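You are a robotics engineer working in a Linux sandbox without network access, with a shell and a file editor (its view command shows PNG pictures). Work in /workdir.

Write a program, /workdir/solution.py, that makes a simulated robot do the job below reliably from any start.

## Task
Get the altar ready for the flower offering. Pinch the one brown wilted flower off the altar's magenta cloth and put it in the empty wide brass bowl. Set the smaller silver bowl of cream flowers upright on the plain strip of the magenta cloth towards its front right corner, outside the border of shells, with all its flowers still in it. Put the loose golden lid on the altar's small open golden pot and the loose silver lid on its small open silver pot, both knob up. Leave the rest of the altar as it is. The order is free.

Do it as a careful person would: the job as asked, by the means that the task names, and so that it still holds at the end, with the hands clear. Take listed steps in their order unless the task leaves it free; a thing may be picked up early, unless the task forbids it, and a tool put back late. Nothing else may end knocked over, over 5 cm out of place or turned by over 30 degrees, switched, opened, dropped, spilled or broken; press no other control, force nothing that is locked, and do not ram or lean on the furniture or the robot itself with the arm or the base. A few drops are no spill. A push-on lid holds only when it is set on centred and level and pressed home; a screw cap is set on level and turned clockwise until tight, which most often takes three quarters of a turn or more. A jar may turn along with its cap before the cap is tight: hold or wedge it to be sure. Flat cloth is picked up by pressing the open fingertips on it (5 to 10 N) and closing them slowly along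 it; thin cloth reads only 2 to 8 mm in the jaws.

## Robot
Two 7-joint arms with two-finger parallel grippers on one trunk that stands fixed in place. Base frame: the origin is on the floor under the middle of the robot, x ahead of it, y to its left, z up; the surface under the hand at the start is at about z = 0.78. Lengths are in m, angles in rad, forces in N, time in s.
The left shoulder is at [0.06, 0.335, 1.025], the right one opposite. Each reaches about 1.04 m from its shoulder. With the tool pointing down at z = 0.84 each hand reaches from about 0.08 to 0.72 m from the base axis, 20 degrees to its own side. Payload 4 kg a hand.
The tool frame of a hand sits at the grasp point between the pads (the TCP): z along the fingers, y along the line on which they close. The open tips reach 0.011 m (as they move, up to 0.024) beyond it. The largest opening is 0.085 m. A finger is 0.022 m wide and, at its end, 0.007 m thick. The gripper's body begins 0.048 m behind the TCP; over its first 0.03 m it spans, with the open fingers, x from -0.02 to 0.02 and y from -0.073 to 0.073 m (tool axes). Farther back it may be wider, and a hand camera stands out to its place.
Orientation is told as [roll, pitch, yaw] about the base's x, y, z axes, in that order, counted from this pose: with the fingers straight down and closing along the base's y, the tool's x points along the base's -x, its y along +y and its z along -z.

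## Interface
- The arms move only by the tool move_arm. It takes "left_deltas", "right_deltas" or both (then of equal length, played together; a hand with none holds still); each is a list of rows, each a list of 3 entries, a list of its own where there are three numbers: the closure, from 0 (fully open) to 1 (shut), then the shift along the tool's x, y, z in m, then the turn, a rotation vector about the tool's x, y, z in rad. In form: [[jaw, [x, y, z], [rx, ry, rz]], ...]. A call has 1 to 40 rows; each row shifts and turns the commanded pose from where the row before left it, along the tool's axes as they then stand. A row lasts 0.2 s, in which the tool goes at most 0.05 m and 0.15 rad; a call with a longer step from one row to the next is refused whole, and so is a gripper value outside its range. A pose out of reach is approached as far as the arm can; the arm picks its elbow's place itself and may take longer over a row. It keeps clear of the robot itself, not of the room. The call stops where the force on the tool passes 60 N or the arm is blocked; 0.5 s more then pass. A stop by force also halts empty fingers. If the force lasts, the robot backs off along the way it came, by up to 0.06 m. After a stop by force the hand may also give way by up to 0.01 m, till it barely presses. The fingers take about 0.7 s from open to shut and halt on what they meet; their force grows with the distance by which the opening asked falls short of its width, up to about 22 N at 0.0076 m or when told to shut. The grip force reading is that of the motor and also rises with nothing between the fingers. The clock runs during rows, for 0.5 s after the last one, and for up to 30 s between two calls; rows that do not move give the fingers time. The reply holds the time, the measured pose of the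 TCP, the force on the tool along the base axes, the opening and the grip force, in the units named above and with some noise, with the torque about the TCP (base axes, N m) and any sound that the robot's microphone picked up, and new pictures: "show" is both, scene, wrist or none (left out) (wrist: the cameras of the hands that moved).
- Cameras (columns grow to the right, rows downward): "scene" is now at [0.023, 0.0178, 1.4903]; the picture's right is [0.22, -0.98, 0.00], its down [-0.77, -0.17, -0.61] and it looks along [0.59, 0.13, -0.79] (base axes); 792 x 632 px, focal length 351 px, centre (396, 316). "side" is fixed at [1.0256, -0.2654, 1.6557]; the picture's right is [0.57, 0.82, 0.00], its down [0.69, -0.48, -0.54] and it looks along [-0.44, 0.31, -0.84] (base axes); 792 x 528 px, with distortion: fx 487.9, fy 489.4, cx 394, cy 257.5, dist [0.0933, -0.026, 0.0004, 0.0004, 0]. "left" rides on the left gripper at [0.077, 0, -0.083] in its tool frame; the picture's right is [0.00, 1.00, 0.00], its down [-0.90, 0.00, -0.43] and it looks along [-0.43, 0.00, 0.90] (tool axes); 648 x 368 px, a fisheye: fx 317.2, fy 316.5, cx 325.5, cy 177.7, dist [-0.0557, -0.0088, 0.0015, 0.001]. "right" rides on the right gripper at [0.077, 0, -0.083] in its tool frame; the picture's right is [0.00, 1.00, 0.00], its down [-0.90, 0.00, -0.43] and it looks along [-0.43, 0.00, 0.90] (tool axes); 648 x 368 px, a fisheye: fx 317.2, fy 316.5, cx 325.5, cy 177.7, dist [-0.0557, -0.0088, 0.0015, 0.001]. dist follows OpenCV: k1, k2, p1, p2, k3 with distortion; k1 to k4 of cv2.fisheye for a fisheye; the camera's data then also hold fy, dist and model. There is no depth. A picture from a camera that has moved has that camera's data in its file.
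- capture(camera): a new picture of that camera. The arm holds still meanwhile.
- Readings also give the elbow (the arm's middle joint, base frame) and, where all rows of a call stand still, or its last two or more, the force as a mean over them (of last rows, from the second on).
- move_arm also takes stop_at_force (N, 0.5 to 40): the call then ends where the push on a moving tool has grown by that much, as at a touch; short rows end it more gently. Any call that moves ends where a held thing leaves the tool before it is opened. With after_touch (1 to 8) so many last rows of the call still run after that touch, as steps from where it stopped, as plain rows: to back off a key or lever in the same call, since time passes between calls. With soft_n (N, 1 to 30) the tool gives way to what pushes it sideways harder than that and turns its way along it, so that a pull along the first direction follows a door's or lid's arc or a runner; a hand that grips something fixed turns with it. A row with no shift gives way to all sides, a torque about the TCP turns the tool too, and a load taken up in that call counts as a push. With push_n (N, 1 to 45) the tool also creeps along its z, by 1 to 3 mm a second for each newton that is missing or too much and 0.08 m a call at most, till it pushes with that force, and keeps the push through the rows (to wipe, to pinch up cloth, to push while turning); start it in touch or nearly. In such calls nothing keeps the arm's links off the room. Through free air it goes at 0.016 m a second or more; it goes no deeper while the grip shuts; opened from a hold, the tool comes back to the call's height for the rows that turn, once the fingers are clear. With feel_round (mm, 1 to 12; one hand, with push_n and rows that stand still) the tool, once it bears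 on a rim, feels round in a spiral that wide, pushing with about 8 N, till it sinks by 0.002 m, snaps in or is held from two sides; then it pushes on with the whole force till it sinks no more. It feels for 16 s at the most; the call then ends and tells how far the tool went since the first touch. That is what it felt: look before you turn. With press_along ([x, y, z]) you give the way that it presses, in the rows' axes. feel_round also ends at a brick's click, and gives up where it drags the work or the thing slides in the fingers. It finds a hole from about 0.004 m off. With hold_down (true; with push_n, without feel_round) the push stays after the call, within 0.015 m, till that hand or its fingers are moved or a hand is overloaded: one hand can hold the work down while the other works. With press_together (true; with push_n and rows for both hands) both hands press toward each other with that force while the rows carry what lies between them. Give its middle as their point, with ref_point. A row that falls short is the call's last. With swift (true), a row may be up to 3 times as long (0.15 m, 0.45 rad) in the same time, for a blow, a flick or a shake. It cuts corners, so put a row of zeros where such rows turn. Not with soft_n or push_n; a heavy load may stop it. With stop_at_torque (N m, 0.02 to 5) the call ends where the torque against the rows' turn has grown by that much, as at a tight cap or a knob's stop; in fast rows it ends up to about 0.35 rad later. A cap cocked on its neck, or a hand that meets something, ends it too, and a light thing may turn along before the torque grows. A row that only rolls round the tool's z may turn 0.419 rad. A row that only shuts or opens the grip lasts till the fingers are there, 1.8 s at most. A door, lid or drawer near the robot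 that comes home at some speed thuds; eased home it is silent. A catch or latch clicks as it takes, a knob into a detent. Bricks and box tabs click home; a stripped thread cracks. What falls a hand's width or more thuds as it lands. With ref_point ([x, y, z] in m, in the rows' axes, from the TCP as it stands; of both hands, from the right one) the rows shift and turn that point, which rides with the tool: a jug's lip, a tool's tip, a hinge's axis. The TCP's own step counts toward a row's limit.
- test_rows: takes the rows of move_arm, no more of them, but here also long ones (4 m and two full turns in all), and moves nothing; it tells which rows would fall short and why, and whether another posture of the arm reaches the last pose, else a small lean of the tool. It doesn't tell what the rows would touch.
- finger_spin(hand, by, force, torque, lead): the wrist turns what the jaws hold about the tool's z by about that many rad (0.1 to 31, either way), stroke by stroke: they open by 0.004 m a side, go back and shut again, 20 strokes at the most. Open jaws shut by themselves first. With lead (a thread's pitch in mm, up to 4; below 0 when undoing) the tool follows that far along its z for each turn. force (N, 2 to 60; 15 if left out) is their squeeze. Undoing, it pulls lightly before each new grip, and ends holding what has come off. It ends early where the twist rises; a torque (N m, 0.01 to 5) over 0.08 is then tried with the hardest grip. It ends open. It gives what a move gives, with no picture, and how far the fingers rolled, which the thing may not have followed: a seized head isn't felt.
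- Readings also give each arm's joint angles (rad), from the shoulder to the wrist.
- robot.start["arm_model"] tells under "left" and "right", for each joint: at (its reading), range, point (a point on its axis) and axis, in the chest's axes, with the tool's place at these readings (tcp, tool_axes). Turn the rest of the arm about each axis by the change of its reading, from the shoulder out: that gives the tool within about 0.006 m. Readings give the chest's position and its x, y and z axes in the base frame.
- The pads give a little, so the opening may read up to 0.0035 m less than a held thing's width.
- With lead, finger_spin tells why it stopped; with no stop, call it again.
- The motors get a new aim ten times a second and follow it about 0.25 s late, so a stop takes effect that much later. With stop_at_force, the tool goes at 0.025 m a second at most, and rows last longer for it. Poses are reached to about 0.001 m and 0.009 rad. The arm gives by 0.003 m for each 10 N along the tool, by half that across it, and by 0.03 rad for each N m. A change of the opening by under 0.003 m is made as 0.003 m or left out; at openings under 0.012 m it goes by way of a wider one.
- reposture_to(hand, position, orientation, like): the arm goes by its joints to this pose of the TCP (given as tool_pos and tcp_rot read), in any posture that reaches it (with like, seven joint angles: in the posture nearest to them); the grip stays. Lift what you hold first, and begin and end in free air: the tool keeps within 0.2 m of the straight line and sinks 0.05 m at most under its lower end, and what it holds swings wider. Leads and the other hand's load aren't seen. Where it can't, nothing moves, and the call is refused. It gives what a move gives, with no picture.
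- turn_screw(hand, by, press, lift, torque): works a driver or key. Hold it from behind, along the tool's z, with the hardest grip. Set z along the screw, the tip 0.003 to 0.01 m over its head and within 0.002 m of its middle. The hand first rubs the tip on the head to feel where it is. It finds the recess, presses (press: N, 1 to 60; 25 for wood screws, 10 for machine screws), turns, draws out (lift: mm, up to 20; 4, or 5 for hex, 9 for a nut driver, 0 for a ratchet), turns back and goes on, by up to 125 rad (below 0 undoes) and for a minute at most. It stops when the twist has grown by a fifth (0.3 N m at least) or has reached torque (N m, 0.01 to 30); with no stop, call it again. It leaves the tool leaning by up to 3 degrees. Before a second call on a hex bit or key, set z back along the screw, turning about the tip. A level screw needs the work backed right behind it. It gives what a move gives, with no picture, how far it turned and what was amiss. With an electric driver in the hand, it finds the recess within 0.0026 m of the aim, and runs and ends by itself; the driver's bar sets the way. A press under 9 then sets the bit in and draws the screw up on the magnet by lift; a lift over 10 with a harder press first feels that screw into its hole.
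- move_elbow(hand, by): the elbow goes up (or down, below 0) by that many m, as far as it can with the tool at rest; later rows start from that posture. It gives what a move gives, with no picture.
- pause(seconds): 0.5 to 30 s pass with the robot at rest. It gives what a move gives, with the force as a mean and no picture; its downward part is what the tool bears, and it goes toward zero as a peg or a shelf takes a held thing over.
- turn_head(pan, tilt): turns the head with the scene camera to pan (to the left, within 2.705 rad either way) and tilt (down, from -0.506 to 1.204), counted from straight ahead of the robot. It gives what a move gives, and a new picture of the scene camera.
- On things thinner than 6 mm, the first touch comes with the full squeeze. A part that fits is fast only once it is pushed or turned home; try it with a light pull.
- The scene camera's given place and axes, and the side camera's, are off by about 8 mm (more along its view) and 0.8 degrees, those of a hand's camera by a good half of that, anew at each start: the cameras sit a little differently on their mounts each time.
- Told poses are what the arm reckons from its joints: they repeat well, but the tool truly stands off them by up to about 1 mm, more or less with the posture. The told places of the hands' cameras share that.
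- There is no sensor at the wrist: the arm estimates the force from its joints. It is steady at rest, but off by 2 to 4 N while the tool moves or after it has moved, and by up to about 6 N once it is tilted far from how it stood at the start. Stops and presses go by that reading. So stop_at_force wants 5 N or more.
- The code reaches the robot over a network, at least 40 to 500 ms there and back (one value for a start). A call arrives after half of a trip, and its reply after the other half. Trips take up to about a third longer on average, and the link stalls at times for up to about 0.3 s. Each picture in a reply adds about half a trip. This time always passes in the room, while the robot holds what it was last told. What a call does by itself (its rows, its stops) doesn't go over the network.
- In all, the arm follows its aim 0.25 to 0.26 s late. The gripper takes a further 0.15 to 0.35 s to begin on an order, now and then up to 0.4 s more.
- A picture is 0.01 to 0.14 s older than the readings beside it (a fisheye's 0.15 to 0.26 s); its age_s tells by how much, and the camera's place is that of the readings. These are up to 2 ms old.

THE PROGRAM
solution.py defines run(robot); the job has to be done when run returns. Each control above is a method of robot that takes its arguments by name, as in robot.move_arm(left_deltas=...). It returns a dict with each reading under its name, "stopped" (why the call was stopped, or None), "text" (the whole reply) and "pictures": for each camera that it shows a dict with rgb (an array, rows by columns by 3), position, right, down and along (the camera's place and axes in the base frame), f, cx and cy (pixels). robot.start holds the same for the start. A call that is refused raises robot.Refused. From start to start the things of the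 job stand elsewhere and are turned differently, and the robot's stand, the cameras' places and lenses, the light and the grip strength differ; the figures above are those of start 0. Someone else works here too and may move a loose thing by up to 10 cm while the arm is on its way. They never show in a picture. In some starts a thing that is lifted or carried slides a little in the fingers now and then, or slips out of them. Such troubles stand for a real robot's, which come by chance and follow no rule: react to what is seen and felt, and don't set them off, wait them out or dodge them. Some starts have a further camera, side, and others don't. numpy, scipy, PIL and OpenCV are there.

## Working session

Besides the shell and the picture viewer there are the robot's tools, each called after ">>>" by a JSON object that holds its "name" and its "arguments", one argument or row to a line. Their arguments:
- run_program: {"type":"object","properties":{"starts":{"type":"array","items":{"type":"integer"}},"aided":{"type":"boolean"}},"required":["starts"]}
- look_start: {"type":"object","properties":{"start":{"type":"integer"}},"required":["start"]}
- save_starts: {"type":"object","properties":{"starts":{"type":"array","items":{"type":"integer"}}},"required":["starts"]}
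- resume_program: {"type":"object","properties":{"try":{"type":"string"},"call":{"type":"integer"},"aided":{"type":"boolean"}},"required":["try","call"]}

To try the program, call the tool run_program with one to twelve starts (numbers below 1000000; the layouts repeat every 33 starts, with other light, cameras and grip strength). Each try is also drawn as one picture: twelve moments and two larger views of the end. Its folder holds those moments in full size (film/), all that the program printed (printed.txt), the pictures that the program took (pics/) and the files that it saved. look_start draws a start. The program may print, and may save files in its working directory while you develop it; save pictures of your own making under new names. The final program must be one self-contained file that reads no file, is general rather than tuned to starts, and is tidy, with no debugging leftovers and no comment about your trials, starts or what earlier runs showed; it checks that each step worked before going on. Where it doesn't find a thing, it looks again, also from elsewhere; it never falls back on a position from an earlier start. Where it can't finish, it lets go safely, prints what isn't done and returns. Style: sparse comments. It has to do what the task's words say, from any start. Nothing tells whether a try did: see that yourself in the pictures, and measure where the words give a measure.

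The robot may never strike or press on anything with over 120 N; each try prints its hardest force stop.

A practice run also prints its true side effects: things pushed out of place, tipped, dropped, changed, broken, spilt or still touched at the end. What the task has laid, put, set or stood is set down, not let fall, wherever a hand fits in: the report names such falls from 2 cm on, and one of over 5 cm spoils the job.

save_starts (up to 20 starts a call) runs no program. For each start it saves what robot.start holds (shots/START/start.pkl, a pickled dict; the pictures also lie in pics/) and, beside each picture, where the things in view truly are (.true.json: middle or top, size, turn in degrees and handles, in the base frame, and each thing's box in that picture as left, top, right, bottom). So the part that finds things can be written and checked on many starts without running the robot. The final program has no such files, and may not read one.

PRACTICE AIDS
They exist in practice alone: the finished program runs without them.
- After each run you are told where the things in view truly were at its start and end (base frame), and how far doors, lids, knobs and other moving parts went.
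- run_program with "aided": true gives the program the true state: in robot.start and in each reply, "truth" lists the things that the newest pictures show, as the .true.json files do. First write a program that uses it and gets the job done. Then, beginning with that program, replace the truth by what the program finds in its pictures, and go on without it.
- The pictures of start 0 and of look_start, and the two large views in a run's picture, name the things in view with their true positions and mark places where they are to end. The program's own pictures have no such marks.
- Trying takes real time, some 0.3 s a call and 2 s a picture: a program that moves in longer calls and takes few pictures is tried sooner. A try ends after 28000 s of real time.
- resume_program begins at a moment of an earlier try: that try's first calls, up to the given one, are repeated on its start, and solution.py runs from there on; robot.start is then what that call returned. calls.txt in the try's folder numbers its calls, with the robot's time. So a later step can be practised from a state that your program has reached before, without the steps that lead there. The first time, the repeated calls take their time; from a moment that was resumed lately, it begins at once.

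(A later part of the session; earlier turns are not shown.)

```bash
cd /workdir; mkdir -p dev; cat > dev/summ.py <<'E'
import json,glob,pickle,os,collections
import numpy as np
def truth(s):
    d={}
    for f in sorted(glob.glob(f'shots/{s}/pics/*.true.json')):
        for t in json.load(open(f))['things']:
            k=(t['name'],tuple(t.get('centre',t.get('top'))))
            d[k]=t
    return list(d.values())
if __name__=='__main__':
    S=sorted(int(x) for x in os.listdir('shots'))
    by=collections.defaultdict(list)
    for s in S:
        for t in truth(s): by[t['name']].append((s,t))
    for n,l in by.items():
        print('==',n,len(l))
        if n in('cowrie shell','cream jasmine flower','shallow white basket'): continue
        for s,t in l: print('  ',s,t.get('centre',t.get('top')),t['size'],t['yaw'],t.get('tilt'),t.get('foot_top_z'))
E
python3 dev/summ.py
```

```text
== wilted jasmine flower 40
   0 [0.72, -0.241, 0.857] [0.02, 0.02, 0.006] -90.0 0 [0.855, 0.86]
   1 [0.72, -0.241, 0.857] [0.02, 0.02, 0.006] -90.0 0 [0.855, 0.86]
   2 [0.739, -0.287, 0.857] [0.02, 0.02, 0.006] 114.0 0 [0.855, 0.86]
   3 [0.704, -0.302, 0.857] [0.02, 0.02, 0.006] 154.0 0 [0.855, 0.86]
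   4 [0.702, -0.304, 0.858] [0.02, 0.02, 0.006] 53.0 1 [0.855, 0.861]
   5 [0.77, -0.241, 0.857] [0.02, 0.02, 0.006] -90.0 0 [0.855, 0.86]
   6 [0.72, -0.241, 0.857] [0.02, 0.02, 0.006] -90.0 0 [0.855, 0.86]
   7 [0.702, -0.205, 0.858] [0.02, 0.02, 0.006] -58.0 1 [0.855, 0.861]
   8 [0.708, -0.244, 0.857] [0.02, 0.02, 0.006] -18.0 0 [0.855, 0.86]
   9 [0.717, -0.179, 0.857] [0.02, 0.02, 0.006] -105.0 0 [0.855, 0.86]
   10 [0.725, -0.256, 0.857] [0.02, 0.02, 0.006] -42.0 0 [0.855, 0.86]
   11 [0.72, -0.191, 0.857] [0.02, 0.02, 0.006] -90.0 0 [0.855, 0.86]
   12 [0.707, -0.206, 0.857] [0.02, 0.02, 0.006] 132.0 0 [0.855, 0.86]
   13 [0.734, -0.253, 0.857] [0.02, 0.02, 0.006] 153.0 0 [0.855, 0.86]
   14 [0.702, -0.196, 0.858] [0.02, 0.02, 0.006] -171.0 1 [0.855, 0.86]
   15 [0.731, -0.254, 0.857] [0.02, 0.02, 0.006] 85.0 0 [0.855, 0.86]
   16 [0.77, -0.241, 0.857] [0.02, 0.02, 0.006] -90.0 0 [0.855, 0.86]
   17 [0.72, -0.241, 0.857] [0.02, 0.02, 0.006] -90.0 0 [0.855, 0.86]
   18 [0.72, -0.291, 0.857] [0.02, 0.02, 0.006] -90.0 0 [0.855, 0.86]
   19 [0.716, -0.258, 0.857] [0.02, 0.02, 0.006] -176.0 0 [0.855, 0.86]
   20 [0.719, -0.25, 0.857] [0.02, 0.02, 0.006] -133.0 0 [0.855, 0.86]
   21 [0.72, -0.191, 0.857] [0.02, 0.02, 0.006] -90.0 0 [0.855, 0.86]
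   22 [0.707, -0.239, 0.857] [0.02, 0.02, 0.006] 132.0 0 [0.855, 0.86]
   23 [0.72, -0.191, 0.857] [0.02, 0.02, 0.006] -90.0 0 [0.855, 0.86]
   24 [0.778, -0.25, 0.857] [0.02, 0.02, 0.006] -133.0 0 [0.855, 0.86]
   25 [0.72, -0.191, 0.857] [0.02, 0.02, 0.006] -90.0 0 [0.855, 0.86]
   26 [0.72, -0.241, 0.857] [0.02, 0.02, 0.006] -90.0 0 [0.855, 0.86]
   27 [0.709, -0.247, 0.857] [0.02, 0.02, 0.006] -111.0 0 [0.855, 0.86]
   28 [0.712, -0.258, 0.857] [0.02, 0.02, 0.006] 51.0 0 [0.855, 0.86]
   29 [0.701, -0.29, 0.858] [0.02, 0.02, 0.006] 110.0 1 [0.855, 0.861]
   30 [0.735, -0.182, 0.857] [0.02, 0.02, 0.006] 86.0 0 [0.855, 0.86]
   31 [0.72, -0.241, 0.857] [0.02, 0.02, 0.006] -89.0 0 [0.855, 0.86]
   32 [0.72, -0.191, 0.857] [0.02, 0.02, 0.006] -90.0 0 [0.855, 0.86]
   33 [0.72, -0.241, 0.857] [0.02, 0.02, 0.006] -90.0 0 [0.855, 0.86]
   34 [0.72, -0.241, 0.857] [0.02, 0.02, 0.006] -90.0 0 [0.855, 0.86]
   35 [0.739, -0.287, 0.857] [0.02, 0.02, 0.006] 114.0 0 [0.855, 0.86]
   66 [0.72, -0.241, 0.857] [0.02, 0.02, 0.006] -90.0 0 [0.855, 0.86]
   67 [0.72, -0.241, 0.857] [0.02, 0.02, 0.006] -90.0 0 [0.855, 0.86]
   68 [0.739, -0.287, 0.857] [0.02, 0.02, 0.006] 114.0 0 [0.855, 0.86]
   99 [0.72, -0.241, 0.857] [0.02, 0.02, 0.006] -90.0 0 [0.855, 0.86]
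== brass offering bowl 40
   0 [0.515, -0.135, 0.802] [0.11, 0.107, 0.044] -90.0 0 [0.78, 0.824]
   1 [0.515, -0.135, 0.802] [0.11, 0.107, 0.044] -90.0 0 [0.78, 0.824]
   2 [0.515, -0.185, 0.802] [0.11, 0.107, 0.044] -90.0 0 [0.78, 0.824]
   3 [0.496, -0.191, 0.802] [0.11, 0.107, 0.044] -31.0 0 [0.78, 0.824]
   4 [0.515, -0.185, 0.802] [0.11, 0.107, 0.044] -90.0 0 [0.78, 0.824]
   5 [0.546, -0.127, 0.802] [0.11, 0.107, 0.044] 109.0 0 [0.78, 0.824]
   6 [0.515, -0.135, 0.802] [0.11, 0.107, 0.044] -90.0 0 [0.78, 0.824]
   7 [0.515, -0.085, 0.802] [0.11, 0.107, 0.044] -90.0 0 [0.78, 0.824]
   8 [0.5, -0.12, 0.802] [0.11, 0.107, 0.044] 179.0 0 [0.78, 0.824]
   9 [0.515, -0.085, 0.802] [0.11, 0.107, 0.044] -90.0 0 [0.78, 0.824]
   10 [0.515, -0.135, 0.802] [0.11, 0.107, 0.044] -90.0 0 [0.78, 0.824]
   11 [0.515, -0.085, 0.802] [0.11, 0.107, 0.044] -90.0 0 [0.78, 0.824]
   12 [0.515, -0.085, 0.802] [0.11, 0.107, 0.044] -90.0 0 [0.78, 0.824]
   13 [0.498, -0.135, 0.802] [0.11, 0.107, 0.044] 58.0 0 [0.78, 0.824]
   14 [0.498, -0.102, 0.802] [0.11, 0.107, 0.044] 61.0 0 [0.78, 0.824]
   15 [0.515, -0.135, 0.802] [0.11, 0.107, 0.044] -90.0 0 [0.78, 0.824]
   16 [0.565, -0.135, 0.802] [0.11, 0.107, 0.044] -90.0 0 [0.78, 0.824]
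   17 [0.515, -0.135, 0.802] [0.11, 0.107, 0.044] -90.0 0 [0.78, 0.824]
   18 [0.515, -0.185, 0.802] [0.11, 0.107, 0.044] -90.0 0 [0.78, 0.824]
   19 [0.515, -0.135, 0.802] [0.11, 0.107, 0.044] -90.0 0 [0.78, 0.824]
   20 [0.515, -0.135, 0.802] [0.11, 0.107, 0.044] -90.0 0 [0.78, 0.824]
   21 [0.515, -0.085, 0.802] [0.11, 0.107, 0.044] -90.0 0 [0.78, 0.824]
   22 [0.515, -0.135, 0.802] [0.11, 0.107, 0.044] -90.0 0 [0.78, 0.824]
   23 [0.515, -0.085, 0.802] [0.11, 0.107, 0.044] -90.0 0 [0.78, 0.824]
   24 [0.565, -0.135, 0.802] [0.11, 0.107, 0.044] -90.0 0 [0.78, 0.824]
   25 [0.515, -0.085, 0.802] [0.11, 0.107, 0.044] -90.0 0 [0.78, 0.824]
   26 [0.515, -0.135, 0.802] [0.11, 0.107, 0.044] -90.0 0 [0.78, 0.824]
   27 [0.515, -0.135, 0.802] [0.11, 0.107, 0.044] -90.0 0 [0.78, 0.824]
   28 [0.515, -0.135, 0.802] [0.11, 0.107, 0.044] -90.0 0 [0.78, 0.824]
   29 [0.515, -0.185, 0.802] [0.11, 0.107, 0.044] -90.0 0 [0.78, 0.824]
   30 [0.515, -0.085, 0.802] [0.11, 0.107, 0.044] -90.0 0 [0.78, 0.824]
   31 [0.515, -0.135, 0.802] [0.11, 0.107, 0.044] -90.0 0 [0.78, 0.824]
   32 [0.498, -0.094, 0.802] [0.11, 0.107, 0.044] -25.0 0 [0.78, 0.824]
   33 [0.515, -0.135, 0.802] [0.11, 0.107, 0.044] -90.0 0 [0.78, 0.824]
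   34 [0.515, -0.135, 0.802] [0.11, 0.107, 0.044] -90.0 0 [0.78, 0.824]
   35 [0.515, -0.185, 0.802] [0.11, 0.107, 0.044] -90.0 0 [0.78, 0.824]
   66 [0.515, -0.135, 0.802] [0.11, 0.107, 0.044] -90.0 0 [0.78, 0.824]
   67 [0.515, -0.135, 0.802] [0.11, 0.107, 0.044] -90.0 0 [0.78, 0.824]
   68 [0.515, -0.185, 0.802] [0.11, 0.107, 0.044] -90.0 0 [0.78, 0.824]
   99 [0.515, -0.135, 0.802] [0.11, 0.107, 0.044] -90.0 0 [0.78, 0.824]
== small flower bowl 40
   0 [0.62, -0.051, 0.797] [0.07, 0.07, 0.035] -90.0 0 [0.78, 0.815]
   1 [0.62, -0.051, 0.797] [0.07, 0.07, 0.035] -90.0 0 [0.78, 0.815]
   2 [0.62, -0.101, 0.797] [0.07, 0.07, 0.035] -90.0 0 [0.78, 0.815]
   3 [0.62, -0.101, 0.797] [0.07, 0.07, 0.035] -90.0 0 [0.78, 0.815]
   4 [0.62, -0.101, 0.797] [0.07, 0.07, 0.035] -90.0 0 [0.78, 0.815]
   5 [0.67, -0.051, 0.797] [0.07, 0.07, 0.035] -90.0 0 [0.78, 0.815]
   6 [0.62, -0.051, 0.797] [0.07, 0.07, 0.035] -90.0 0 [0.78, 0.815]
   7 [0.62, -0.001, 0.797] [0.07, 0.07, 0.035] -90.0 0 [0.78, 0.815]
   8 [0.62, -0.051, 0.797] [0.07, 0.07, 0.035] -90.0 0 [0.78, 0.815]
   9 [0.62, -0.001, 0.797] [0.07, 0.07, 0.035] -90.0 0 [0.78, 0.815]
   10 [0.62, -0.051, 0.797] [0.07, 0.07, 0.035] -90.0 0 [0.78, 0.815]
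   11 [0.62, -0.001, 0.797] [0.07, 0.07, 0.035] -90.0 0 [0.78, 0.815]
   12 [0.62, -0.001, 0.797] [0.07, 0.07, 0.035] -90.0 0 [0.78, 0.815]
   13 [0.62, -0.051, 0.797] [0.07, 0.07, 0.035] -90.0 0 [0.78, 0.815]
   14 [0.62, -0.001, 0.797] [0.07, 0.07, 0.035] -90.0 0 [0.78, 0.815]
   15 [0.62, -0.051, 0.797] [0.07, 0.07, 0.035] -90.0 0 [0.78, 0.815]
   16 [0.67, -0.051, 0.797] [0.07, 0.07, 0.035] -90.0 0 [0.78, 0.815]
   17 [0.62, -0.051, 0.797] [0.07, 0.07, 0.035] -90.0 0 [0.78, 0.815]
   18 [0.62, -0.101, 0.797] [0.07, 0.07, 0.035] -90.0 0 [0.78, 0.815]
   19 [0.62, -0.051, 0.797] [0.07, 0.07, 0.035] -90.0 0 [0.78, 0.815]
   20 [0.62, -0.051, 0.797] [0.07, 0.07, 0.035] -90.0 0 [0.78, 0.815]
   21 [0.62, -0.001, 0.797] [0.07, 0.07, 0.035] -90.0 0 [0.78, 0.815]
   22 [0.62, -0.051, 0.797] [0.07, 0.07, 0.035] -90.0 0 [0.78, 0.815]
   23 [0.62, -0.001, 0.797] [0.07, 0.07, 0.035] -90.0 0 [0.78, 0.815]
   24 [0.67, -0.051, 0.797] [0.07, 0.07, 0.035] -90.0 0 [0.78, 0.815]
   25 [0.62, -0.001, 0.797] [0.07, 0.07, 0.035] -90.0 0 [0.78, 0.815]
   26 [0.62, -0.051, 0.797] [0.07, 0.07, 0.035] -90.0 0 [0.78, 0.815]
   27 [0.62, -0.051, 0.797] [0.07, 0.07, 0.035] -90.0 0 [0.78, 0.815]
   28 [0.62, -0.051, 0.797] [0.07, 0.07, 0.035] -90.0 0 [0.78, 0.815]
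   29 [0.62, -0.101, 0.797] [0.07, 0.07, 0.035] -90.0 0 [0.78, 0.815]
   30 [0.62, -0.001, 0.797] [0.07, 0.07, 0.035] -90.0 0 [0.78, 0.815]
   31 [0.62, -0.051, 0.797] [0.07, 0.07, 0.035] -90.0 0 [0.78, 0.815]
   32 [0.62, -0.001, 0.797] [0.07, 0.07, 0.035] -90.0 0 [0.78, 0.815]
   33 [0.62, -0.051, 0.797] [0.07, 0.07, 0.035] -90.0 0 [0.78, 0.815]
   34 [0.62, -0.051, 0.797] [0.07, 0.07, 0.035] -90.0 0 [0.78, 0.815]
   35 [0.62, -0.101, 0.797] [0.07, 0.07, 0.035] -90.0 0 [0.78, 0.815]
   66 [0.62, -0.051, 0.797] [0.07, 0.07, 0.035] -90.0 0 [0.78, 0.815]
   67 [0.62, -0.051, 0.797] [0.07, 0.07, 0.035] -90.0 0 [0.78, 0.815]
   68 [0.62, -0.101, 0.797] [0.07, 0.07, 0.035] -90.0 0 [0.78, 0.815]
   99 [0.62, -0.051, 0.797] [0.07, 0.07, 0.035] -90.0 0 [0.78, 0.815]
== magenta cloth 40
   0 [0.765, -0.263, 0.855] [0.084, 0.124] -92.0 None None
   1 [0.765, -0.263, 0.855] [0.084, 0.124] -92.0 None None
   2 [0.765, -0.313, 0.855] [0.084, 0.124] -92.0 None None
   3 [0.765, -0.313, 0.855] [0.084, 0.124] -92.0 None None
   4 [0.765, -0.313, 0.855] [0.084, 0.124] -92.0 None None
   5 [0.815, -0.263, 0.855] [0.084, 0.124] -92.0 None None
   6 [0.765, -0.263, 0.855] [0.084, 0.124] -92.0 None None
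   7 [0.765, -0.213, 0.855] [0.084, 0.124] -92.0 None None
   8 [0.765, -0.263, 0.855] [0.084, 0.124] -92.0 None None
   9 [0.765, -0.213, 0.855] [0.084, 0.124] -92.0 None None
   10 [0.765, -0.263, 0.855] [0.084, 0.124] -92.0 None None
   11 [0.765, -0.213, 0.855] [0.084, 0.124] -92.0 None None
   12 [0.765, -0.213, 0.855] [0.084, 0.124] -92.0 None None
   13 [0.765, -0.262, 0.855] [0.084, 0.124] -92.0 None None
   14 [0.765, -0.213, 0.855] [0.084, 0.124] -92.0 None None
   15 [0.765, -0.263, 0.855] [0.084, 0.124] -92.0 None None
   16 [0.815, -0.263, 0.855] [0.084, 0.124] -92.0 None None
   17 [0.765, -0.263, 0.855] [0.084, 0.124] -92.0 None None
   18 [0.765, -0.313, 0.855] [0.084, 0.124] -92.0 None None
   19 [0.765, -0.263, 0.855] [0.084, 0.124] -92.0 None None
   20 [0.765, -0.263, 0.855] [0.084, 0.124] -92.0 None None
   21 [0.765, -0.213, 0.855] [0.084, 0.124] -92.0 None None
   22 [0.765, -0.263, 0.855] [0.084, 0.124] -92.0 None None
   23 [0.765, -0.213, 0.855] [0.084, 0.124] -92.0 None None
   24 [0.815, -0.263, 0.855] [0.084, 0.124] -92.0 None None
   25 [0.765, -0.213, 0.855] [0.084, 0.124] -92.0 None None
   26 [0.765, -0.263, 0.855] [0.084, 0.124] -92.0 None None
   27 [0.765, -0.263, 0.855] [0.084, 0.124] -92.0 None None
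   28 [0.765, -0.263, 0.855] [0.084, 0.124] -92.0 None None
   29 [0.765, -0.313, 0.855] [0.084, 0.124] -92.0 None None
   30 [0.765, -0.213, 0.855] [0.084, 0.124] -92.0 None None
   31 [0.765, -0.263, 0.855] [0.084, 0.124] -92.0 None None
   32 [0.765, -0.213, 0.855] [0.084, 0.124] -92.0 None None
   33 [0.765, -0.263, 0.855] [0.084, 0.124] -92.0 None None
   34 [0.765, -0.263, 0.855] [0.084, 0.124] -92.0 None None
   35 [0.765, -0.313, 0.855] [0.084, 0.124] -92.0 None None
   66 [0.765, -0.263, 0.855] [0.084, 0.124] -92.0 None None
   67 [0.765, -0.263, 0.855] [0.084, 0.124] -92.0 None None
   68 [0.765, -0.313, 0.855] [0.084, 0.124] -92.0 None None
   99 [0.765, -0.263, 0.855] [0.084, 0.124] -92.0 None None
== golden turmeric pot lid 40
   0 [0.571, 0.09, 0.792] [0.045, 0.045, 0.024] -160.0 0 [0.78, 0.804]
   1 [0.347, 0.077, 0.792] [0.045, 0.045, 0.024] -101.0 0 [0.78, 0.804]
   2 [0.459, 0.106, 0.792] [0.045, 0.045, 0.024] -158.0 0 [0.78, 0.804]
   3 [0.511, 0.111, 0.792] [0.045, 0.045, 0.024] 107.0 0 [0.78, 0.804]
   4 [0.582, 0.075, 0.792] [0.045, 0.045, 0.024] 165.0 0 [0.78, 0.804]
   5 [0.596, 0.2, 0.792] [0.045, 0.045, 0.024] -169.0 0 [0.78, 0.804]
   6 [0.398, 0.159, 0.792] [0.045, 0.045, 0.024] -122.0 0 [0.78, 0.804]
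   7 [0.377, 0.132, 0.792] [0.045, 0.045, 0.024] 69.0 0 [0.78, 0.804]
   8 [0.427, 0.094, 0.792] [0.045, 0.045, 0.024] -40.0 0 [0.78, 0.804]
   9 [0.38, 0.238, 0.792] [0.045, 0.045, 0.024] -118.0 0 [0.78, 0.804]
   10 [0.362, 0.026, 0.792] [0.045, 0.045, 0.024] 152.0 0 [0.78, 0.804]
   11 [0.481, 0.287, 0.792] [0.045, 0.045, 0.024] 93.0 0 [0.78, 0.804]
   12 [0.35, 0.088, 0.792] [0.045, 0.045, 0.024] 43.0 0 [0.78, 0.804]
   13 [0.502, 0.26, 0.792] [0.045, 0.045, 0.024] 114.0 0 [0.78, 0.804]
   14 [0.376, 0.011, 0.792] [0.045, 0.045, 0.024] 72.0 0 [0.78, 0.804]
   15 [0.398, -0.054, 0.792] [0.045, 0.045, 0.024] 64.0 0 [0.78, 0.804]
   16 [0.637, 0.027, 0.792] [0.045, 0.045, 0.024] -115.0 0 [0.78, 0.804]
   17 [0.393, 0.062, 0.792] [0.045, 0.045, 0.024] 118.0 0 [0.78, 0.804]
   18 [0.453, 0.174, 0.792] [0.045, 0.045, 0.024] -28.0 0 [0.78, 0.804]
   19 [0.475, 0.167, 0.792] [0.045, 0.045, 0.024] 109.0 0 [0.78, 0.804]
   20 [0.422, 0.042, 0.792] [0.045, 0.045, 0.024] 104.0 0 [0.78, 0.804]
   21 [0.417, 0.054, 0.792] [0.045, 0.045, 0.024] 177.0 0 [0.78, 0.804]
   22 [0.399, 0.061, 0.792] [0.045, 0.045, 0.024] -178.0 0 [0.78, 0.804]
   23 [0.48, 0.226, 0.792] [0.045, 0.045, 0.024] 53.0 0 [0.78, 0.804]
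   24 [0.534, 0.218, 0.792] [0.045, 0.045, 0.024] 32.0 0 [0.78, 0.804]
   25 [0.426, 0.055, 0.792] [0.045, 0.045, 0.024] -54.0 0 [0.78, 0.804]
   26 [0.426, 0.084, 0.792] [0.045, 0.045, 0.024] 51.0 0 [0.78, 0.804]
   27 [0.406, 0.117, 0.792] [0.045, 0.045, 0.024] -3.0 0 [0.78, 0.804]
   28 [0.399, 0.101, 0.792] [0.045, 0.045, 0.024] -150.0 0 [0.78, 0.804]
   29 [0.566, -0.003, 0.792] [0.045, 0.045, 0.024] 10.0 0 [0.78, 0.804]
   30 [0.56, 0.247, 0.792] [0.045, 0.045, 0.024] -147.0 0 [0.78, 0.804]
   31 [0.399, 0.024, 0.792] [0.045, 0.045, 0.024] 55.0 0 [0.78, 0.804]
   32 [0.406, 0.285, 0.792] [0.045, 0.045, 0.024] -134.0 0 [0.78, 0.804]
   33 [0.571, 0.09, 0.792] [0.045, 0.045, 0.024] -160.0 0 [0.78, 0.804]
   34 [0.347, 0.077, 0.792] [0.045, 0.045, 0.024] -101.0 0 [0.78, 0.804]
   35 [0.459, 0.106, 0.792] [0.045, 0.045, 0.024] -158.0 0 [0.78, 0.804]
   66 [0.571, 0.09, 0.792] [0.045, 0.045, 0.024] -160.0 0 [0.78, 0.804]
   67 [0.347, 0.077, 0.792] [0.045, 0.045, 0.024] -101.0 0 [0.78, 0.804]
   68 [0.459, 0.106, 0.792] [0.045, 0.045, 0.024] -158.0 0 [0.78, 0.804]
   99 [0.571, 0.09, 0.792] [0.045, 0.045, 0.024] -160.0 0 [0.78, 0.804]
== golden turmeric pot 40
   0 [0.76, 0.149, 0.868] [0.047, 0.045, 0.026] -90.0 0 [0.855, 0.881]
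   1 [0.742, 0.17, 0.868] [0.047, 0.045, 0.026] 68.0 0 [0.855, 0.881]
   2 [0.749, 0.114, 0.868] [0.047, 0.045, 0.026] -93.0 0 [0.855, 0.881]
   3 [0.76, 0.116, 0.868] [0.047, 0.045, 0.026] -47.0 0 [0.855, 0.881]
   4 [0.71, 0.107, 0.868] [0.047, 0.045, 0.026] 30.0 0 [0.854, 0.881]
   5 [0.805, 0.158, 0.868] [0.047, 0.045, 0.026] 179.0 0 [0.855, 0.881]
   6 [0.721, 0.169, 0.868] [0.047, 0.045, 0.026] -75.0 0 [0.855, 0.881]
   7 [0.711, 0.196, 0.868] [0.047, 0.045, 0.026] 5.0 0 [0.854, 0.881]
   8 [0.724, 0.172, 0.868] [0.047, 0.045, 0.026] 48.0 0 [0.855, 0.881]
   9 [0.744, 0.207, 0.868] [0.047, 0.045, 0.026] 22.0 0 [0.855, 0.881]
   10 [0.748, 0.16, 0.868] [0.047, 0.045, 0.026] 145.0 0 [0.855, 0.881]
   11 [0.744, 0.205, 0.868] [0.047, 0.045, 0.026] 141.0 0 [0.855, 0.881]
   12 [0.76, 0.199, 0.868] [0.047, 0.045, 0.026] -90.0 0 [0.855, 0.881]
   13 [0.708, 0.155, 0.868] [0.047, 0.045, 0.026] -36.0 0 [0.854, 0.881]
   14 [0.762, 0.226, 0.868] [0.047, 0.045, 0.026] 87.0 0 [0.855, 0.881]
   15 [0.73, 0.166, 0.868] [0.047, 0.045, 0.026] -123.0 0 [0.855, 0.881]
< truncated lines 223-245 >
...0 0 [0.855, 0.881]
   99 [0.76, 0.149, 0.868] [0.047, 0.045, 0.026] -90.0 0 [0.855, 0.881]
== silver kumkum pot lid 40
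   0 [0.423, 0.247, 0.799] [0.042, 0.042, 0.039] 128.0 0 [0.78, 0.819]
   1 [0.482, 0.331, 0.799] [0.042, 0.042, 0.039] 7.0 0 [0.78, 0.819]
   2 [0.415, -0.022, 0.799] [0.042, 0.042, 0.039] 65.0 0 [0.78, 0.819]
   3 [0.37, 0.162, 0.799] [0.042, 0.042, 0.039] 82.0 0 [0.78, 0.819]
   4 [0.408, 0.135, 0.799] [0.042, 0.042, 0.039] -31.0 0 [0.78, 0.819]
   5 [0.458, 0.336, 0.799] [0.042, 0.042, 0.039] -8.0 0 [0.78, 0.819]
   6 [0.405, 0.326, 0.799] [0.042, 0.042, 0.039] -98.0 0 [0.78, 0.819]
   7 [0.332, 0.334, 0.799] [0.042, 0.042, 0.039] 115.0 0 [0.78, 0.819]
   8 [0.438, 0.165, 0.799] [0.042, 0.042, 0.039] 89.0 0 [0.78, 0.819]
   9 [0.499, 0.322, 0.799] [0.042, 0.042, 0.039] -173.0 0 [0.78, 0.819]
   10 [0.402, 0.307, 0.799] [0.042, 0.042, 0.039] 129.0 0 [0.78, 0.819]
   11 [0.359, 0.357, 0.799] [0.042, 0.042, 0.039] -164.0 0 [0.78, 0.819]
   12 [0.41, 0.331, 0.799] [0.042, 0.042, 0.039] 3.0 0 [0.78, 0.819]
   13 [0.424, 0.024, 0.799] [0.042, 0.042, 0.039] 9.0 0 [0.78, 0.819]
   14 [0.363, 0.195, 0.799] [0.042, 0.042, 0.039] -176.0 0 [0.78, 0.819]
   15 [0.423, 0.349, 0.799] [0.042, 0.042, 0.039] -73.0 0 [0.78, 0.819]
   16 [0.511, 0.244, 0.799] [0.042, 0.042, 0.039] 92.0 0 [0.78, 0.819]
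   17 [0.504, 0.237, 0.799] [0.042, 0.042, 0.039] 161.0 0 [0.78, 0.819]
   18 [0.536, 0.14, 0.799] [0.042, 0.042, 0.039] -149.0 0 [0.78, 0.819]
   19 [0.416, 0.234, 0.799] [0.042, 0.042, 0.039] -177.0 0 [0.78, 0.819]
   20 [0.526, 0.188, 0.799] [0.042, 0.042, 0.039] 122.0 0 [0.78, 0.819]
   21 [0.378, 0.29, 0.799] [0.042, 0.042, 0.039] 51.0 0 [0.78, 0.819]
   22 [0.468, 0.272, 0.799] [0.042, 0.042, 0.039] 102.0 0 [0.78, 0.819]
   23 [0.455, 0.336, 0.799] [0.042, 0.042, 0.039] -93.0 0 [0.78, 0.819]
   24 [0.362, 0.105, 0.799] [0.042, 0.042, 0.039] -83.0 0 [0.78, 0.819]
   25 [0.318, 0.197, 0.799] [0.042, 0.042, 0.039] -15.0 0 [0.78, 0.819]
   26 [0.42, 0.26, 0.799] [0.042, 0.042, 0.039] 27.0 0 [0.78, 0.819]
   27 [0.426, 0.034, 0.799] [0.042, 0.042, 0.039] 118.0 0 [0.78, 0.819]
   28 [0.536, 0.2, 0.799] [0.042, 0.042, 0.039] 32.0 0 [0.78, 0.819]
   29 [0.433, -0.033, 0.799] [0.042, 0.042, 0.039] -83.0 0 [0.78, 0.819]
   30 [0.414, 0.353, 0.799] [0.042, 0.042, 0.039] 163.0 0 [0.78, 0.819]
   31 [0.335, 0.124, 0.799] [0.042, 0.042, 0.039] -171.0 0 [0.78, 0.819]
   32 [0.374, 0.108, 0.799] [0.042, 0.042, 0.039] 47.0 0 [0.78, 0.819]
   33 [0.423, 0.247, 0.799] [0.042, 0.042, 0.039] 128.0 0 [0.78, 0.819]
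   34 [0.482, 0.331, 0.799] [0.042, 0.042, 0.039] 7.0 0 [0.78, 0.819]
   35 [0.415, -0.022, 0.799] [0.042, 0.042, 0.039] 65.0 0 [0.78, 0.819]
   66 [0.423, 0.247, 0.799] [0.042, 0.042, 0.039] 128.0 0 [0.78, 0.819]
   67 [0.482, 0.331, 0.799] [0.042, 0.042, 0.039] 7.0 0 [0.78, 0.819]
   68 [0.415, -0.022, 0.799] [0.042, 0.042, 0.039] 65.0 0 [0.78, 0.819]
   99 [0.423, 0.247, 0.799] [0.042, 0.042, 0.039] 128.0 0 [0.78, 0.819]
== silver kumkum pot 40
   0 [0.861, 0.171, 0.867] [0.041, 0.039, 0.025] -124.0 0 [0.854, 0.88]
   1 [0.848, 0.146, 0.867] [0.041, 0.039, 0.025] -90.0 0 [0.855, 0.88]
   2 [0.848, 0.096, 0.867] [0.041, 0.039, 0.025] -90.0 0 [0.855, 0.88]
   3 [0.859, 0.117, 0.867] [0.041, 0.039, 0.025] 55.0 0 [0.854, 0.88]
   4 [0.822, 0.12, 0.867] [0.041, 0.039, 0.025] 163.0 0 [0.854, 0.88]
   5 [0.873, 0.153, 0.867] [0.041, 0.039, 0.025] 49.0 0 [0.855, 0.88]
   6 [0.831, 0.161, 0.867] [0.041, 0.039, 0.025] 5.0 0 [0.854, 0.88]
   7 [0.803, 0.211, 0.867] [0.041, 0.039, 0.025] -105.0 0 [0.855, 0.88]
   8 [0.848, 0.146, 0.867] [0.041, 0.039, 0.025] -90.0 0 [0.855, 0.88]
   9 [0.842, 0.222, 0.867] [0.041, 0.039, 0.025] 162.0 0 [0.854, 0.88]
   10 [0.816, 0.144, 0.867] [0.041, 0.039, 0.025] 6.0 0 [0.855, 0.88]
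   11 [0.828, 0.223, 0.867] [0.041, 0.039, 0.025] -15.0 1 [0.854, 0.88]
   12 [0.837, 0.218, 0.867] [0.041, 0.039, 0.025] 56.0 0 [0.855, 0.88]
   13 [0.836, 0.15, 0.867] [0.041, 0.039, 0.025] -73.0 0 [0.855, 0.88]
   14 [0.848, 0.196, 0.867] [0.041, 0.039, 0.025] -90.0 0 [0.855, 0.88]
   15 [1.003, 0.142, 0.867] [0.041, 0.039, 0.025] 79.0 0 [0.855, 0.88]
   16 [1.046, 0.16, 0.867] [0.041, 0.039, 0.025] -96.0 0 [0.854, 0.88]
   17 [0.85, 0.17, 0.867] [0.041, 0.039, 0.025] 149.0 0 [0.855, 0.88]
   18 [0.867, 0.099, 0.867] [0.041, 0.039, 0.025] 3.0 0 [0.855, 0.88]
   19 [0.845, 0.159, 0.867] [0.041, 0.039, 0.025] 150.0 0 [0.855, 0.88]
   20 [0.841, 0.164, 0.867] [0.041, 0.039, 0.025] -97.0 0 [0.855, 0.88]
   21 [0.867, 0.201, 0.867] [0.041, 0.039, 0.025] 56.0 0 [0.855, 0.88]
   22 [0.825, 0.152, 0.867] [0.041, 0.039, 0.025] -112.0 0 [0.855, 0.88]
   23 [0.848, 0.196, 0.867] [0.041, 0.039, 0.025] -90.0 0 [0.855, 0.88]
   24 [0.913, 0.152, 0.867] [0.041, 0.039, 0.025] -160.0 0 [0.855, 0.88]
   25 [0.805, 0.213, 0.867] [0.041, 0.039, 0.025] -51.0 0 [0.855, 0.88]
   26 [0.825, 0.149, 0.867] [0.041, 0.039, 0.025] 173.0 0 [0.855, 0.88]
   27 [0.866, 0.171, 0.867] [0.041, 0.039, 0.025] 81.0 0 [0.855, 0.88]
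   28 [0.824, 0.167, 0.867] [0.041, 0.039, 0.025] -38.0 0 [0.854, 0.88]
   29 [0.848, 0.096, 0.867] [0.041, 0.039, 0.025] -90.0 0 [0.855, 0.88]
   30 [0.824, 0.203, 0.867] [0.041, 0.039, 0.025] 54.0 0 [0.855, 0.88]
   31 [0.848, 0.146, 0.867] [0.041, 0.039, 0.025] -90.0 0 [0.855, 0.88]
   32 [0.848, 0.196, 0.867] [0.041, 0.039, 0.025] -90.0 0 [0.855, 0.88]
   33 [0.861, 0.171, 0.867] [0.041, 0.039, 0.025] -124.0 0 [0.854, 0.88]
   34 [0.848, 0.146, 0.867] [0.041, 0.039, 0.025] -90.0 0 [0.855, 0.88]
   35 [0.848, 0.096, 0.867] [0.041, 0.039, 0.025] -90.0 0 [0.855, 0.88]
   66 [0.861, 0.171, 0.867] [0.041, 0.039, 0.025] -124.0 0 [0.854, 0.88]
   67 [0.848, 0.146, 0.867] [0.041, 0.039, 0.025] -90.0 0 [0.855, 0.88]
   68 [0.848, 0.096, 0.867] [0.041, 0.039, 0.025] -90.0 0 [0.855, 0.88]
   99 [0.861, 0.171, 0.867] [0.041, 0.039, 0.025] -124.0 0 [0.854, 0.88]
== white tube rack 40
   0 [0.517, -0.425, 0.9] [0.287, 0.143, 0.241] -88.0 0 [0.78, 1.021]
   1 [0.517, -0.425, 0.9] [0.287, 0.143, 0.241] -88.0 0 [0.78, 1.021]
   2 [0.517, -0.475, 0.9] [0.287, 0.143, 0.241] -88.0 0 [0.78, 1.021]
   3 [0.517, -0.475, 0.9] [0.287, 0.143, 0.241] -88.0 0 [0.78, 1.021]
   4 [0.517, -0.475, 0.9] [0.287, 0.143, 0.241] -88.0 0 [0.78, 1.021]
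   5 [0.567, -0.425, 0.9] [0.287, 0.143, 0.241] -88.0 0 [0.78, 1.021]
   6 [0.517, -0.425, 0.9] [0.287, 0.143, 0.241] -88.0 0 [0.78, 1.021]
   7 [0.517, -0.375, 0.9] [0.287, 0.143, 0.241] -88.0 0 [0.78, 1.021]
   8 [0.517, -0.425, 0.9] [0.287, 0.143, 0.241] -88.0 0 [0.78, 1.021]
   9 [0.517, -0.375, 0.9] [0.287, 0.143, 0.241] -88.0 0 [0.78, 1.021]
   10 [0.517, -0.425, 0.9] [0.287, 0.143, 0.241] -88.0 0 [0.78, 1.021]
   11 [0.517, -0.375, 0.9] [0.287, 0.143, 0.241] -88.0 0 [0.78, 1.021]
   12 [0.517, -0.375, 0.9] [0.287, 0.143, 0.241] -88.0 0 [0.78, 1.021]
   13 [0.517, -0.425, 0.9] [0.287, 0.143, 0.241] -88.0 0 [0.78, 1.021]
   14 [0.517, -0.375, 0.9] [0.287, 0.143, 0.241] -88.0 0 [0.78, 1.021]
   15 [0.517, -0.425, 0.9] [0.287, 0.143, 0.241] -88.0 0 [0.78, 1.021]
   16 [0.567, -0.425, 0.9] [0.287, 0.143, 0.241] -88.0 0 [0.78, 1.021]
   17 [0.517, -0.425, 0.9] [0.287, 0.143, 0.241] -88.0 0 [0.78, 1.021]
   18 [0.517, -0.475, 0.9] [0.287, 0.143, 0.241] -88.0 0 [0.78, 1.021]
   19 [0.517, -0.425, 0.9] [0.287, 0.143, 0.241] -88.0 0 [0.78, 1.021]
   20 [0.517, -0.425, 0.9] [0.287, 0.143, 0.241] -88.0 0 [0.78, 1.021]
   21 [0.517, -0.375, 0.9] [0.287, 0.143, 0.241] -88.0 0 [0.78, 1.021]
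   22 [0.517, -0.425, 0.9] [0.287, 0.143, 0.241] -88.0 0 [0.78, 1.021]
   23 [0.517, -0.375, 0.9] [0.287, 0.143, 0.241] -88.0 0 [0.78, 1.021]
   24 [0.567, -0.425, 0.9] [0.287, 0.143, 0.241] -88.0 0 [0.78, 1.021]
   25 [0.517, -0.375, 0.9] [0.287, 0.143, 0.241] -88.0 0 [0.78, 1.021]
   26 [0.517, -0.425, 0.9] [0.287, 0.143, 0.241] -88.0 0 [0.78, 1.021]
   27 [0.517, -0.425, 0.9] [0.287, 0.143, 0.241] -88.0 0 [0.78, 1.021]
   28 [0.517, -0.425, 0.9] [0.287, 0.143, 0.241] -88.0 0 [0.78, 1.021]
   29 [0.517, -0.475, 0.9] [0.287, 0.143, 0.241] -88.0 0 [0.78, 1.021]
   30 [0.517, -0.375, 0.9] [0.287, 0.143, 0.241] -88.0 0 [0.78, 1.021]
   31 [0.517, -0.425, 0.9] [0.287, 0.143, 0.241] -88.0 0 [0.78, 1.021]
   32 [0.517, -0.375, 0.9] [0.287, 0.143, 0.241] -88.0 0 [0.78, 1.021]
   33 [0.517, -0.425, 0.9] [0.287, 0.143, 0.241] -88.0 0 [0.78, 1.021]
   34 [0.517, -0.425, 0.9] [0.287, 0.143, 0.241] -88.0 0 [0.78, 1.021]
   35 [0.517, -0.475, 0.9] [0.287, 0.143, 0.241] -88.0 0 [0.78, 1.021]
   66 [0.517, -0.425, 0.9] [0.287, 0.143, 0.241] -88.0 0 [0.78, 1.021]
   67 [0.517, -0.425, 0.9] [0.287, 0.143, 0.241] -88.0 0 [0.78, 1.021]
   68 [0.517, -0.475, 0.9] [0.287, 0.143, 0.241] -88.0 0 [0.78, 1.021]
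   99 [0.517, -0.425, 0.9] [0.287, 0.143, 0.241] -88.0 0 [0.78, 1.021]
== shallow white basket 40
== cowrie shell 124
== cream jasmine flower 24
== teaspoon 33
   0 [0.495, 0.035, 0.787] [0.14, 0.029, 0.014] -82.0 0 [0.78, 0.794]
   3 [0.495, -0.015, 0.787] [0.14, 0.029, 0.014] -82.0 0 [0.78, 0.794]
   4 [0.495, -0.015, 0.787] [0.14, 0.029, 0.014] -82.0 0 [0.78, 0.794]
   6 [0.495, 0.035, 0.787] [0.14, 0.029, 0.014] -82.0 0 [0.78, 0.794]
   7 [0.495, 0.085, 0.787] [0.14, 0.029, 0.014] -82.0 0 [0.78, 0.794]
   8 [0.495, 0.035, 0.787] [0.14, 0.029, 0.014] -82.0 0 [0.78, 0.794]
   9 [0.495, 0.085, 0.787] [0.14, 0.029, 0.014] -82.0 0 [0.78, 0.794]
   10 [0.495, 0.035, 0.787] [0.14, 0.029, 0.014] -82.0 0 [0.78, 0.794]
   12 [0.495, 0.085, 0.787] [0.14, 0.029, 0.014] -82.0 0 [0.78, 0.794]
   13 [0.495, 0.035, 0.787] [0.14, 0.029, 0.014] -82.0 0 [0.78, 0.794]
   14 [0.495, 0.085, 0.787] [0.14, 0.029, 0.014] -82.0 0 [0.78, 0.794]
   15 [0.495, 0.035, 0.787] [0.14, 0.029, 0.014] -82.0 0 [0.78, 0.794]
   16 [0.545, 0.035, 0.787] [0.14, 0.029, 0.014] -82.0 0 [0.78, 0.794]
   17 [0.495, 0.035, 0.787] [0.14, 0.029, 0.014] -82.0 0 [0.78, 0.794]
   18 [0.495, -0.015, 0.787] [0.14, 0.029, 0.014] -82.0 0 [0.78, 0.794]
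   19 [0.495, 0.035, 0.787] [0.14, 0.029, 0.014] -82.0 0 [0.78, 0.794]
   20 [0.495, 0.035, 0.787] [0.14, 0.029, 0.014] -82.0 0 [0.78, 0.794]
   22 [0.495, 0.035, 0.787] [0.14, 0.029, 0.014] -82.0 0 [0.78, 0.794]
   23 [0.495, 0.085, 0.787] [0.14, 0.029, 0.014] -82.0 0 [0.78, 0.794]
   24 [0.545, 0.035, 0.787] [0.14, 0.029, 0.014] -82.0 0 [0.78, 0.794]
   25 [0.495, 0.085, 0.787] [0.14, 0.029, 0.014] -82.0 0 [0.78, 0.794]
   26 [0.495, 0.035, 0.787] [0.14, 0.029, 0.014] -82.0 0 [0.78, 0.794]
   27 [0.495, 0.035, 0.787] [0.14, 0.029, 0.014] -82.0 0 [0.78, 0.794]
   30 [0.495, 0.085, 0.787] [0.14, 0.029, 0.014] -82.0 0 [0.78, 0.794]
   31 [0.495, 0.035, 0.787] [0.14, 0.029, 0.014] -82.0 0 [0.78, 0.794]
   32 [0.495, 0.085, 0.787] [0.14, 0.029, 0.014] -82.0 0 [0.78, 0.794]
   33 [0.495, 0.035, 0.787] [0.14, 0.029, 0.014] -82.0 0 [0.78, 0.794]
   34 [0.495, 0.035, 0.787] [0.14, 0.029, 0.014] -82.0 0 [0.78, 0.794]
   35 [0.495, -0.015, 0.787] [0.14, 0.029, 0.014] -82.0 0 [0.78, 0.794]
   66 [0.495, 0.035, 0.787] [0.14, 0.029, 0.014] -82.0 0 [0.78, 0.794]
   67 [0.495, 0.035, 0.787] [0.14, 0.029, 0.014] -82.0 0 [0.78, 0.794]
   68 [0.495, -0.015, 0.787] [0.14, 0.029, 0.014] -82.0 0 [0.78, 0.794]
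   99 [0.495, 0.035, 0.787] [0.14, 0.029, 0.014] -82.0 0 [0.78, 0.794]
== tamarind paste dish 3
   4 [0.51, 0.39, 0.787] [0.104, 0.1, 0.015] -90.0 0 [0.78, 0.795]
   10 [0.51, 0.44, 0.787] [0.104, 0.1, 0.015] -90.0 0 [0.78, 0.795]
   23 [0.51, 0.49, 0.787] [0.104, 0.1, 0.015] -90.0 0 [0.78, 0.795]
== oiled cotton wick 15
   4 [0.713, 0.207, 0.824] [0.029, 0.004, 0.009] -54.0 9 [0.817, 0.831]
   6 [0.682, 0.26, 0.824] [0.029, 0.004, 0.009] -70.0 9 [0.817, 0.831]
   8 [0.682, 0.26, 0.824] [0.029, 0.004, 0.009] -70.0 9 [0.817, 0.831]
   10 [0.682, 0.26, 0.824] [0.029, 0.004, 0.009] -70.0 9 [0.817, 0.831]
   11 [0.713, 0.307, 0.824] [0.029, 0.004, 0.009] -54.0 9 [0.817, 0.831]
   14 [0.682, 0.31, 0.824] [0.029, 0.004, 0.009] -70.0 9 [0.817, 0.831]
   17 [0.682, 0.26, 0.824] [0.029, 0.004, 0.009] -70.0 9 [0.817, 0.831]
   20 [0.682, 0.26, 0.824] [0.029, 0.004, 0.009] -70.0 9 [0.817, 0.831]
   22 [0.682, 0.26, 0.824] [0.029, 0.004, 0.009] -70.0 9 [0.817, 0.831]
   23 [0.682, 0.31, 0.824] [0.029, 0.004, 0.009] -70.0 9 [0.817, 0.831]
   30 [0.682, 0.31, 0.824] [0.029, 0.004, 0.009] -70.0 9 [0.817, 0.831]
   31 [0.682, 0.26, 0.824] [0.029, 0.004, 0.009] -70.0 9 [0.817, 0.831]
   34 [0.682, 0.26, 0.824] [0.029, 0.004, 0.009] -70.0 9 [0.817, 0.831]
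   67 [0.682, 0.26, 0.824] [0.029, 0.004, 0.009] -70.0 9 [0.817, 0.831]
   68 [0.682, 0.21, 0.824] [0.029, 0.004, 0.009] -70.0 9 [0.817, 0.831]
== camphor lump 2
   4 [0.692, 0.254, 0.816] [0.028, 0.016, 0.005] -48.0 0 [0.814, 0.819]
   11 [0.692, 0.354, 0.816] [0.028, 0.016, 0.005] -48.0 0 [0.814, 0.819]
== five-wick brass lamp 2
   4 [0.65, 0.246, 0.802] [0.096, 0.209, 0.046] -90.0 0 [0.779, 0.825]
   11 [0.65, 0.346, 0.802] [0.096, 0.209, 0.046] -90.0 0 [0.779, 0.825]
== soap paste dish 16
   5 [0.56, -0.628, 0.787] [0.104, 0.1, 0.015] -90.0 0 [0.78, 0.795]
   6 [0.51, -0.628, 0.787] [0.104, 0.1, 0.015] -90.0 0 [0.78, 0.795]
   7 [0.51, -0.578, 0.787] [0.104, 0.1, 0.015] -90.0 0 [0.78, 0.795]
   9 [0.51, -0.578, 0.787] [0.104, 0.1, 0.015] -90.0 0 [0.78, 0.795]
   12 [0.51, -0.578, 0.787] [0.104, 0.1, 0.015] -90.0 0 [0.78, 0.795]
   13 [0.51, -0.628, 0.787] [0.104, 0.1, 0.015] -90.0 0 [0.78, 0.795]
   19 [0.51, -0.628, 0.787] [0.104, 0.1, 0.015] -90.0 0 [0.78, 0.795]
   20 [0.51, -0.628, 0.787] [0.104, 0.1, 0.015] -90.0 0 [0.78, 0.795]
   22 [0.51, -0.628, 0.787] [0.104, 0.1, 0.015] -90.0 0 [0.78, 0.795]
   23 [0.51, -0.578, 0.787] [0.104, 0.1, 0.015] -90.0 0 [0.78, 0.795]
   26 [0.51, -0.628, 0.787] [0.104, 0.1, 0.015] -90.0 0 [0.78, 0.795]
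   27 [0.51, -0.628, 0.787] [0.104, 0.1, 0.015] -90.0 0 [0.78, 0.795]
   30 [0.51, -0.578, 0.787] [0.104, 0.1, 0.015] -90.0 0 [0.78, 0.795]
   66 [0.51, -0.628, 0.787] [0.104, 0.1, 0.015] -90.0 0 [0.78, 0.795]
   68 [0.51, -0.678, 0.787] [0.104, 0.1, 0.015] -90.0 0 [0.78, 0.795]
   99 [0.51, -0.628, 0.787] [0.104, 0.1, 0.015] -90.0 0 [0.78, 0.795]
== steel water jug 11
   6 [0.55, -0.73, 0.843] [0.096, 0.094, 0.126] -90.0 0 [0.78, 0.906]
   7 [0.55, -0.68, 0.843] [0.096, 0.094, 0.126] -90.0 0 [0.78, 0.906]
   9 [0.55, -0.68, 0.843] [0.096, 0.094, 0.126] -90.0 0 [0.78, 0.906]
   12 [0.55, -0.68, 0.843] [0.096, 0.094, 0.126] -90.0 0 [0.78, 0.906]
   19 [0.55, -0.73, 0.843] [0.096, 0.094, 0.126] -90.0 0 [0.78, 0.906]
   20 [0.55, -0.73, 0.843] [0.096, 0.094, 0.126] -90.0 0 [0.78, 0.906]
   23 [0.55, -0.68, 0.843] [0.096, 0.094, 0.126] -90.0 0 [0.78, 0.906]
   27 [0.55, -0.73, 0.843] [0.096, 0.094, 0.126] -90.0 0 [0.78, 0.906]
   30 [0.55, -0.68, 0.843] [0.096, 0.094, 0.126] -90.0 0 [0.78, 0.906]
   66 [0.55, -0.73, 0.843] [0.096, 0.094, 0.126] -90.0 0 [0.78, 0.906]
   99 [0.55, -0.73, 0.843] [0.096, 0.094, 0.126] -90.0 0 [0.78, 0.906]
== steel water pot 3
   6 [0.635, -0.482, 0.813] [0.108, 0.108, 0.066] -90.0 0 [0.78, 0.846]
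   19 [0.635, -0.482, 0.813] [0.108, 0.108, 0.066] -90.0 0 [0.78, 0.846]
   66 [0.635, -0.482, 0.813] [0.108, 0.108, 0.066] -90.0 0 [0.78, 0.846]
```

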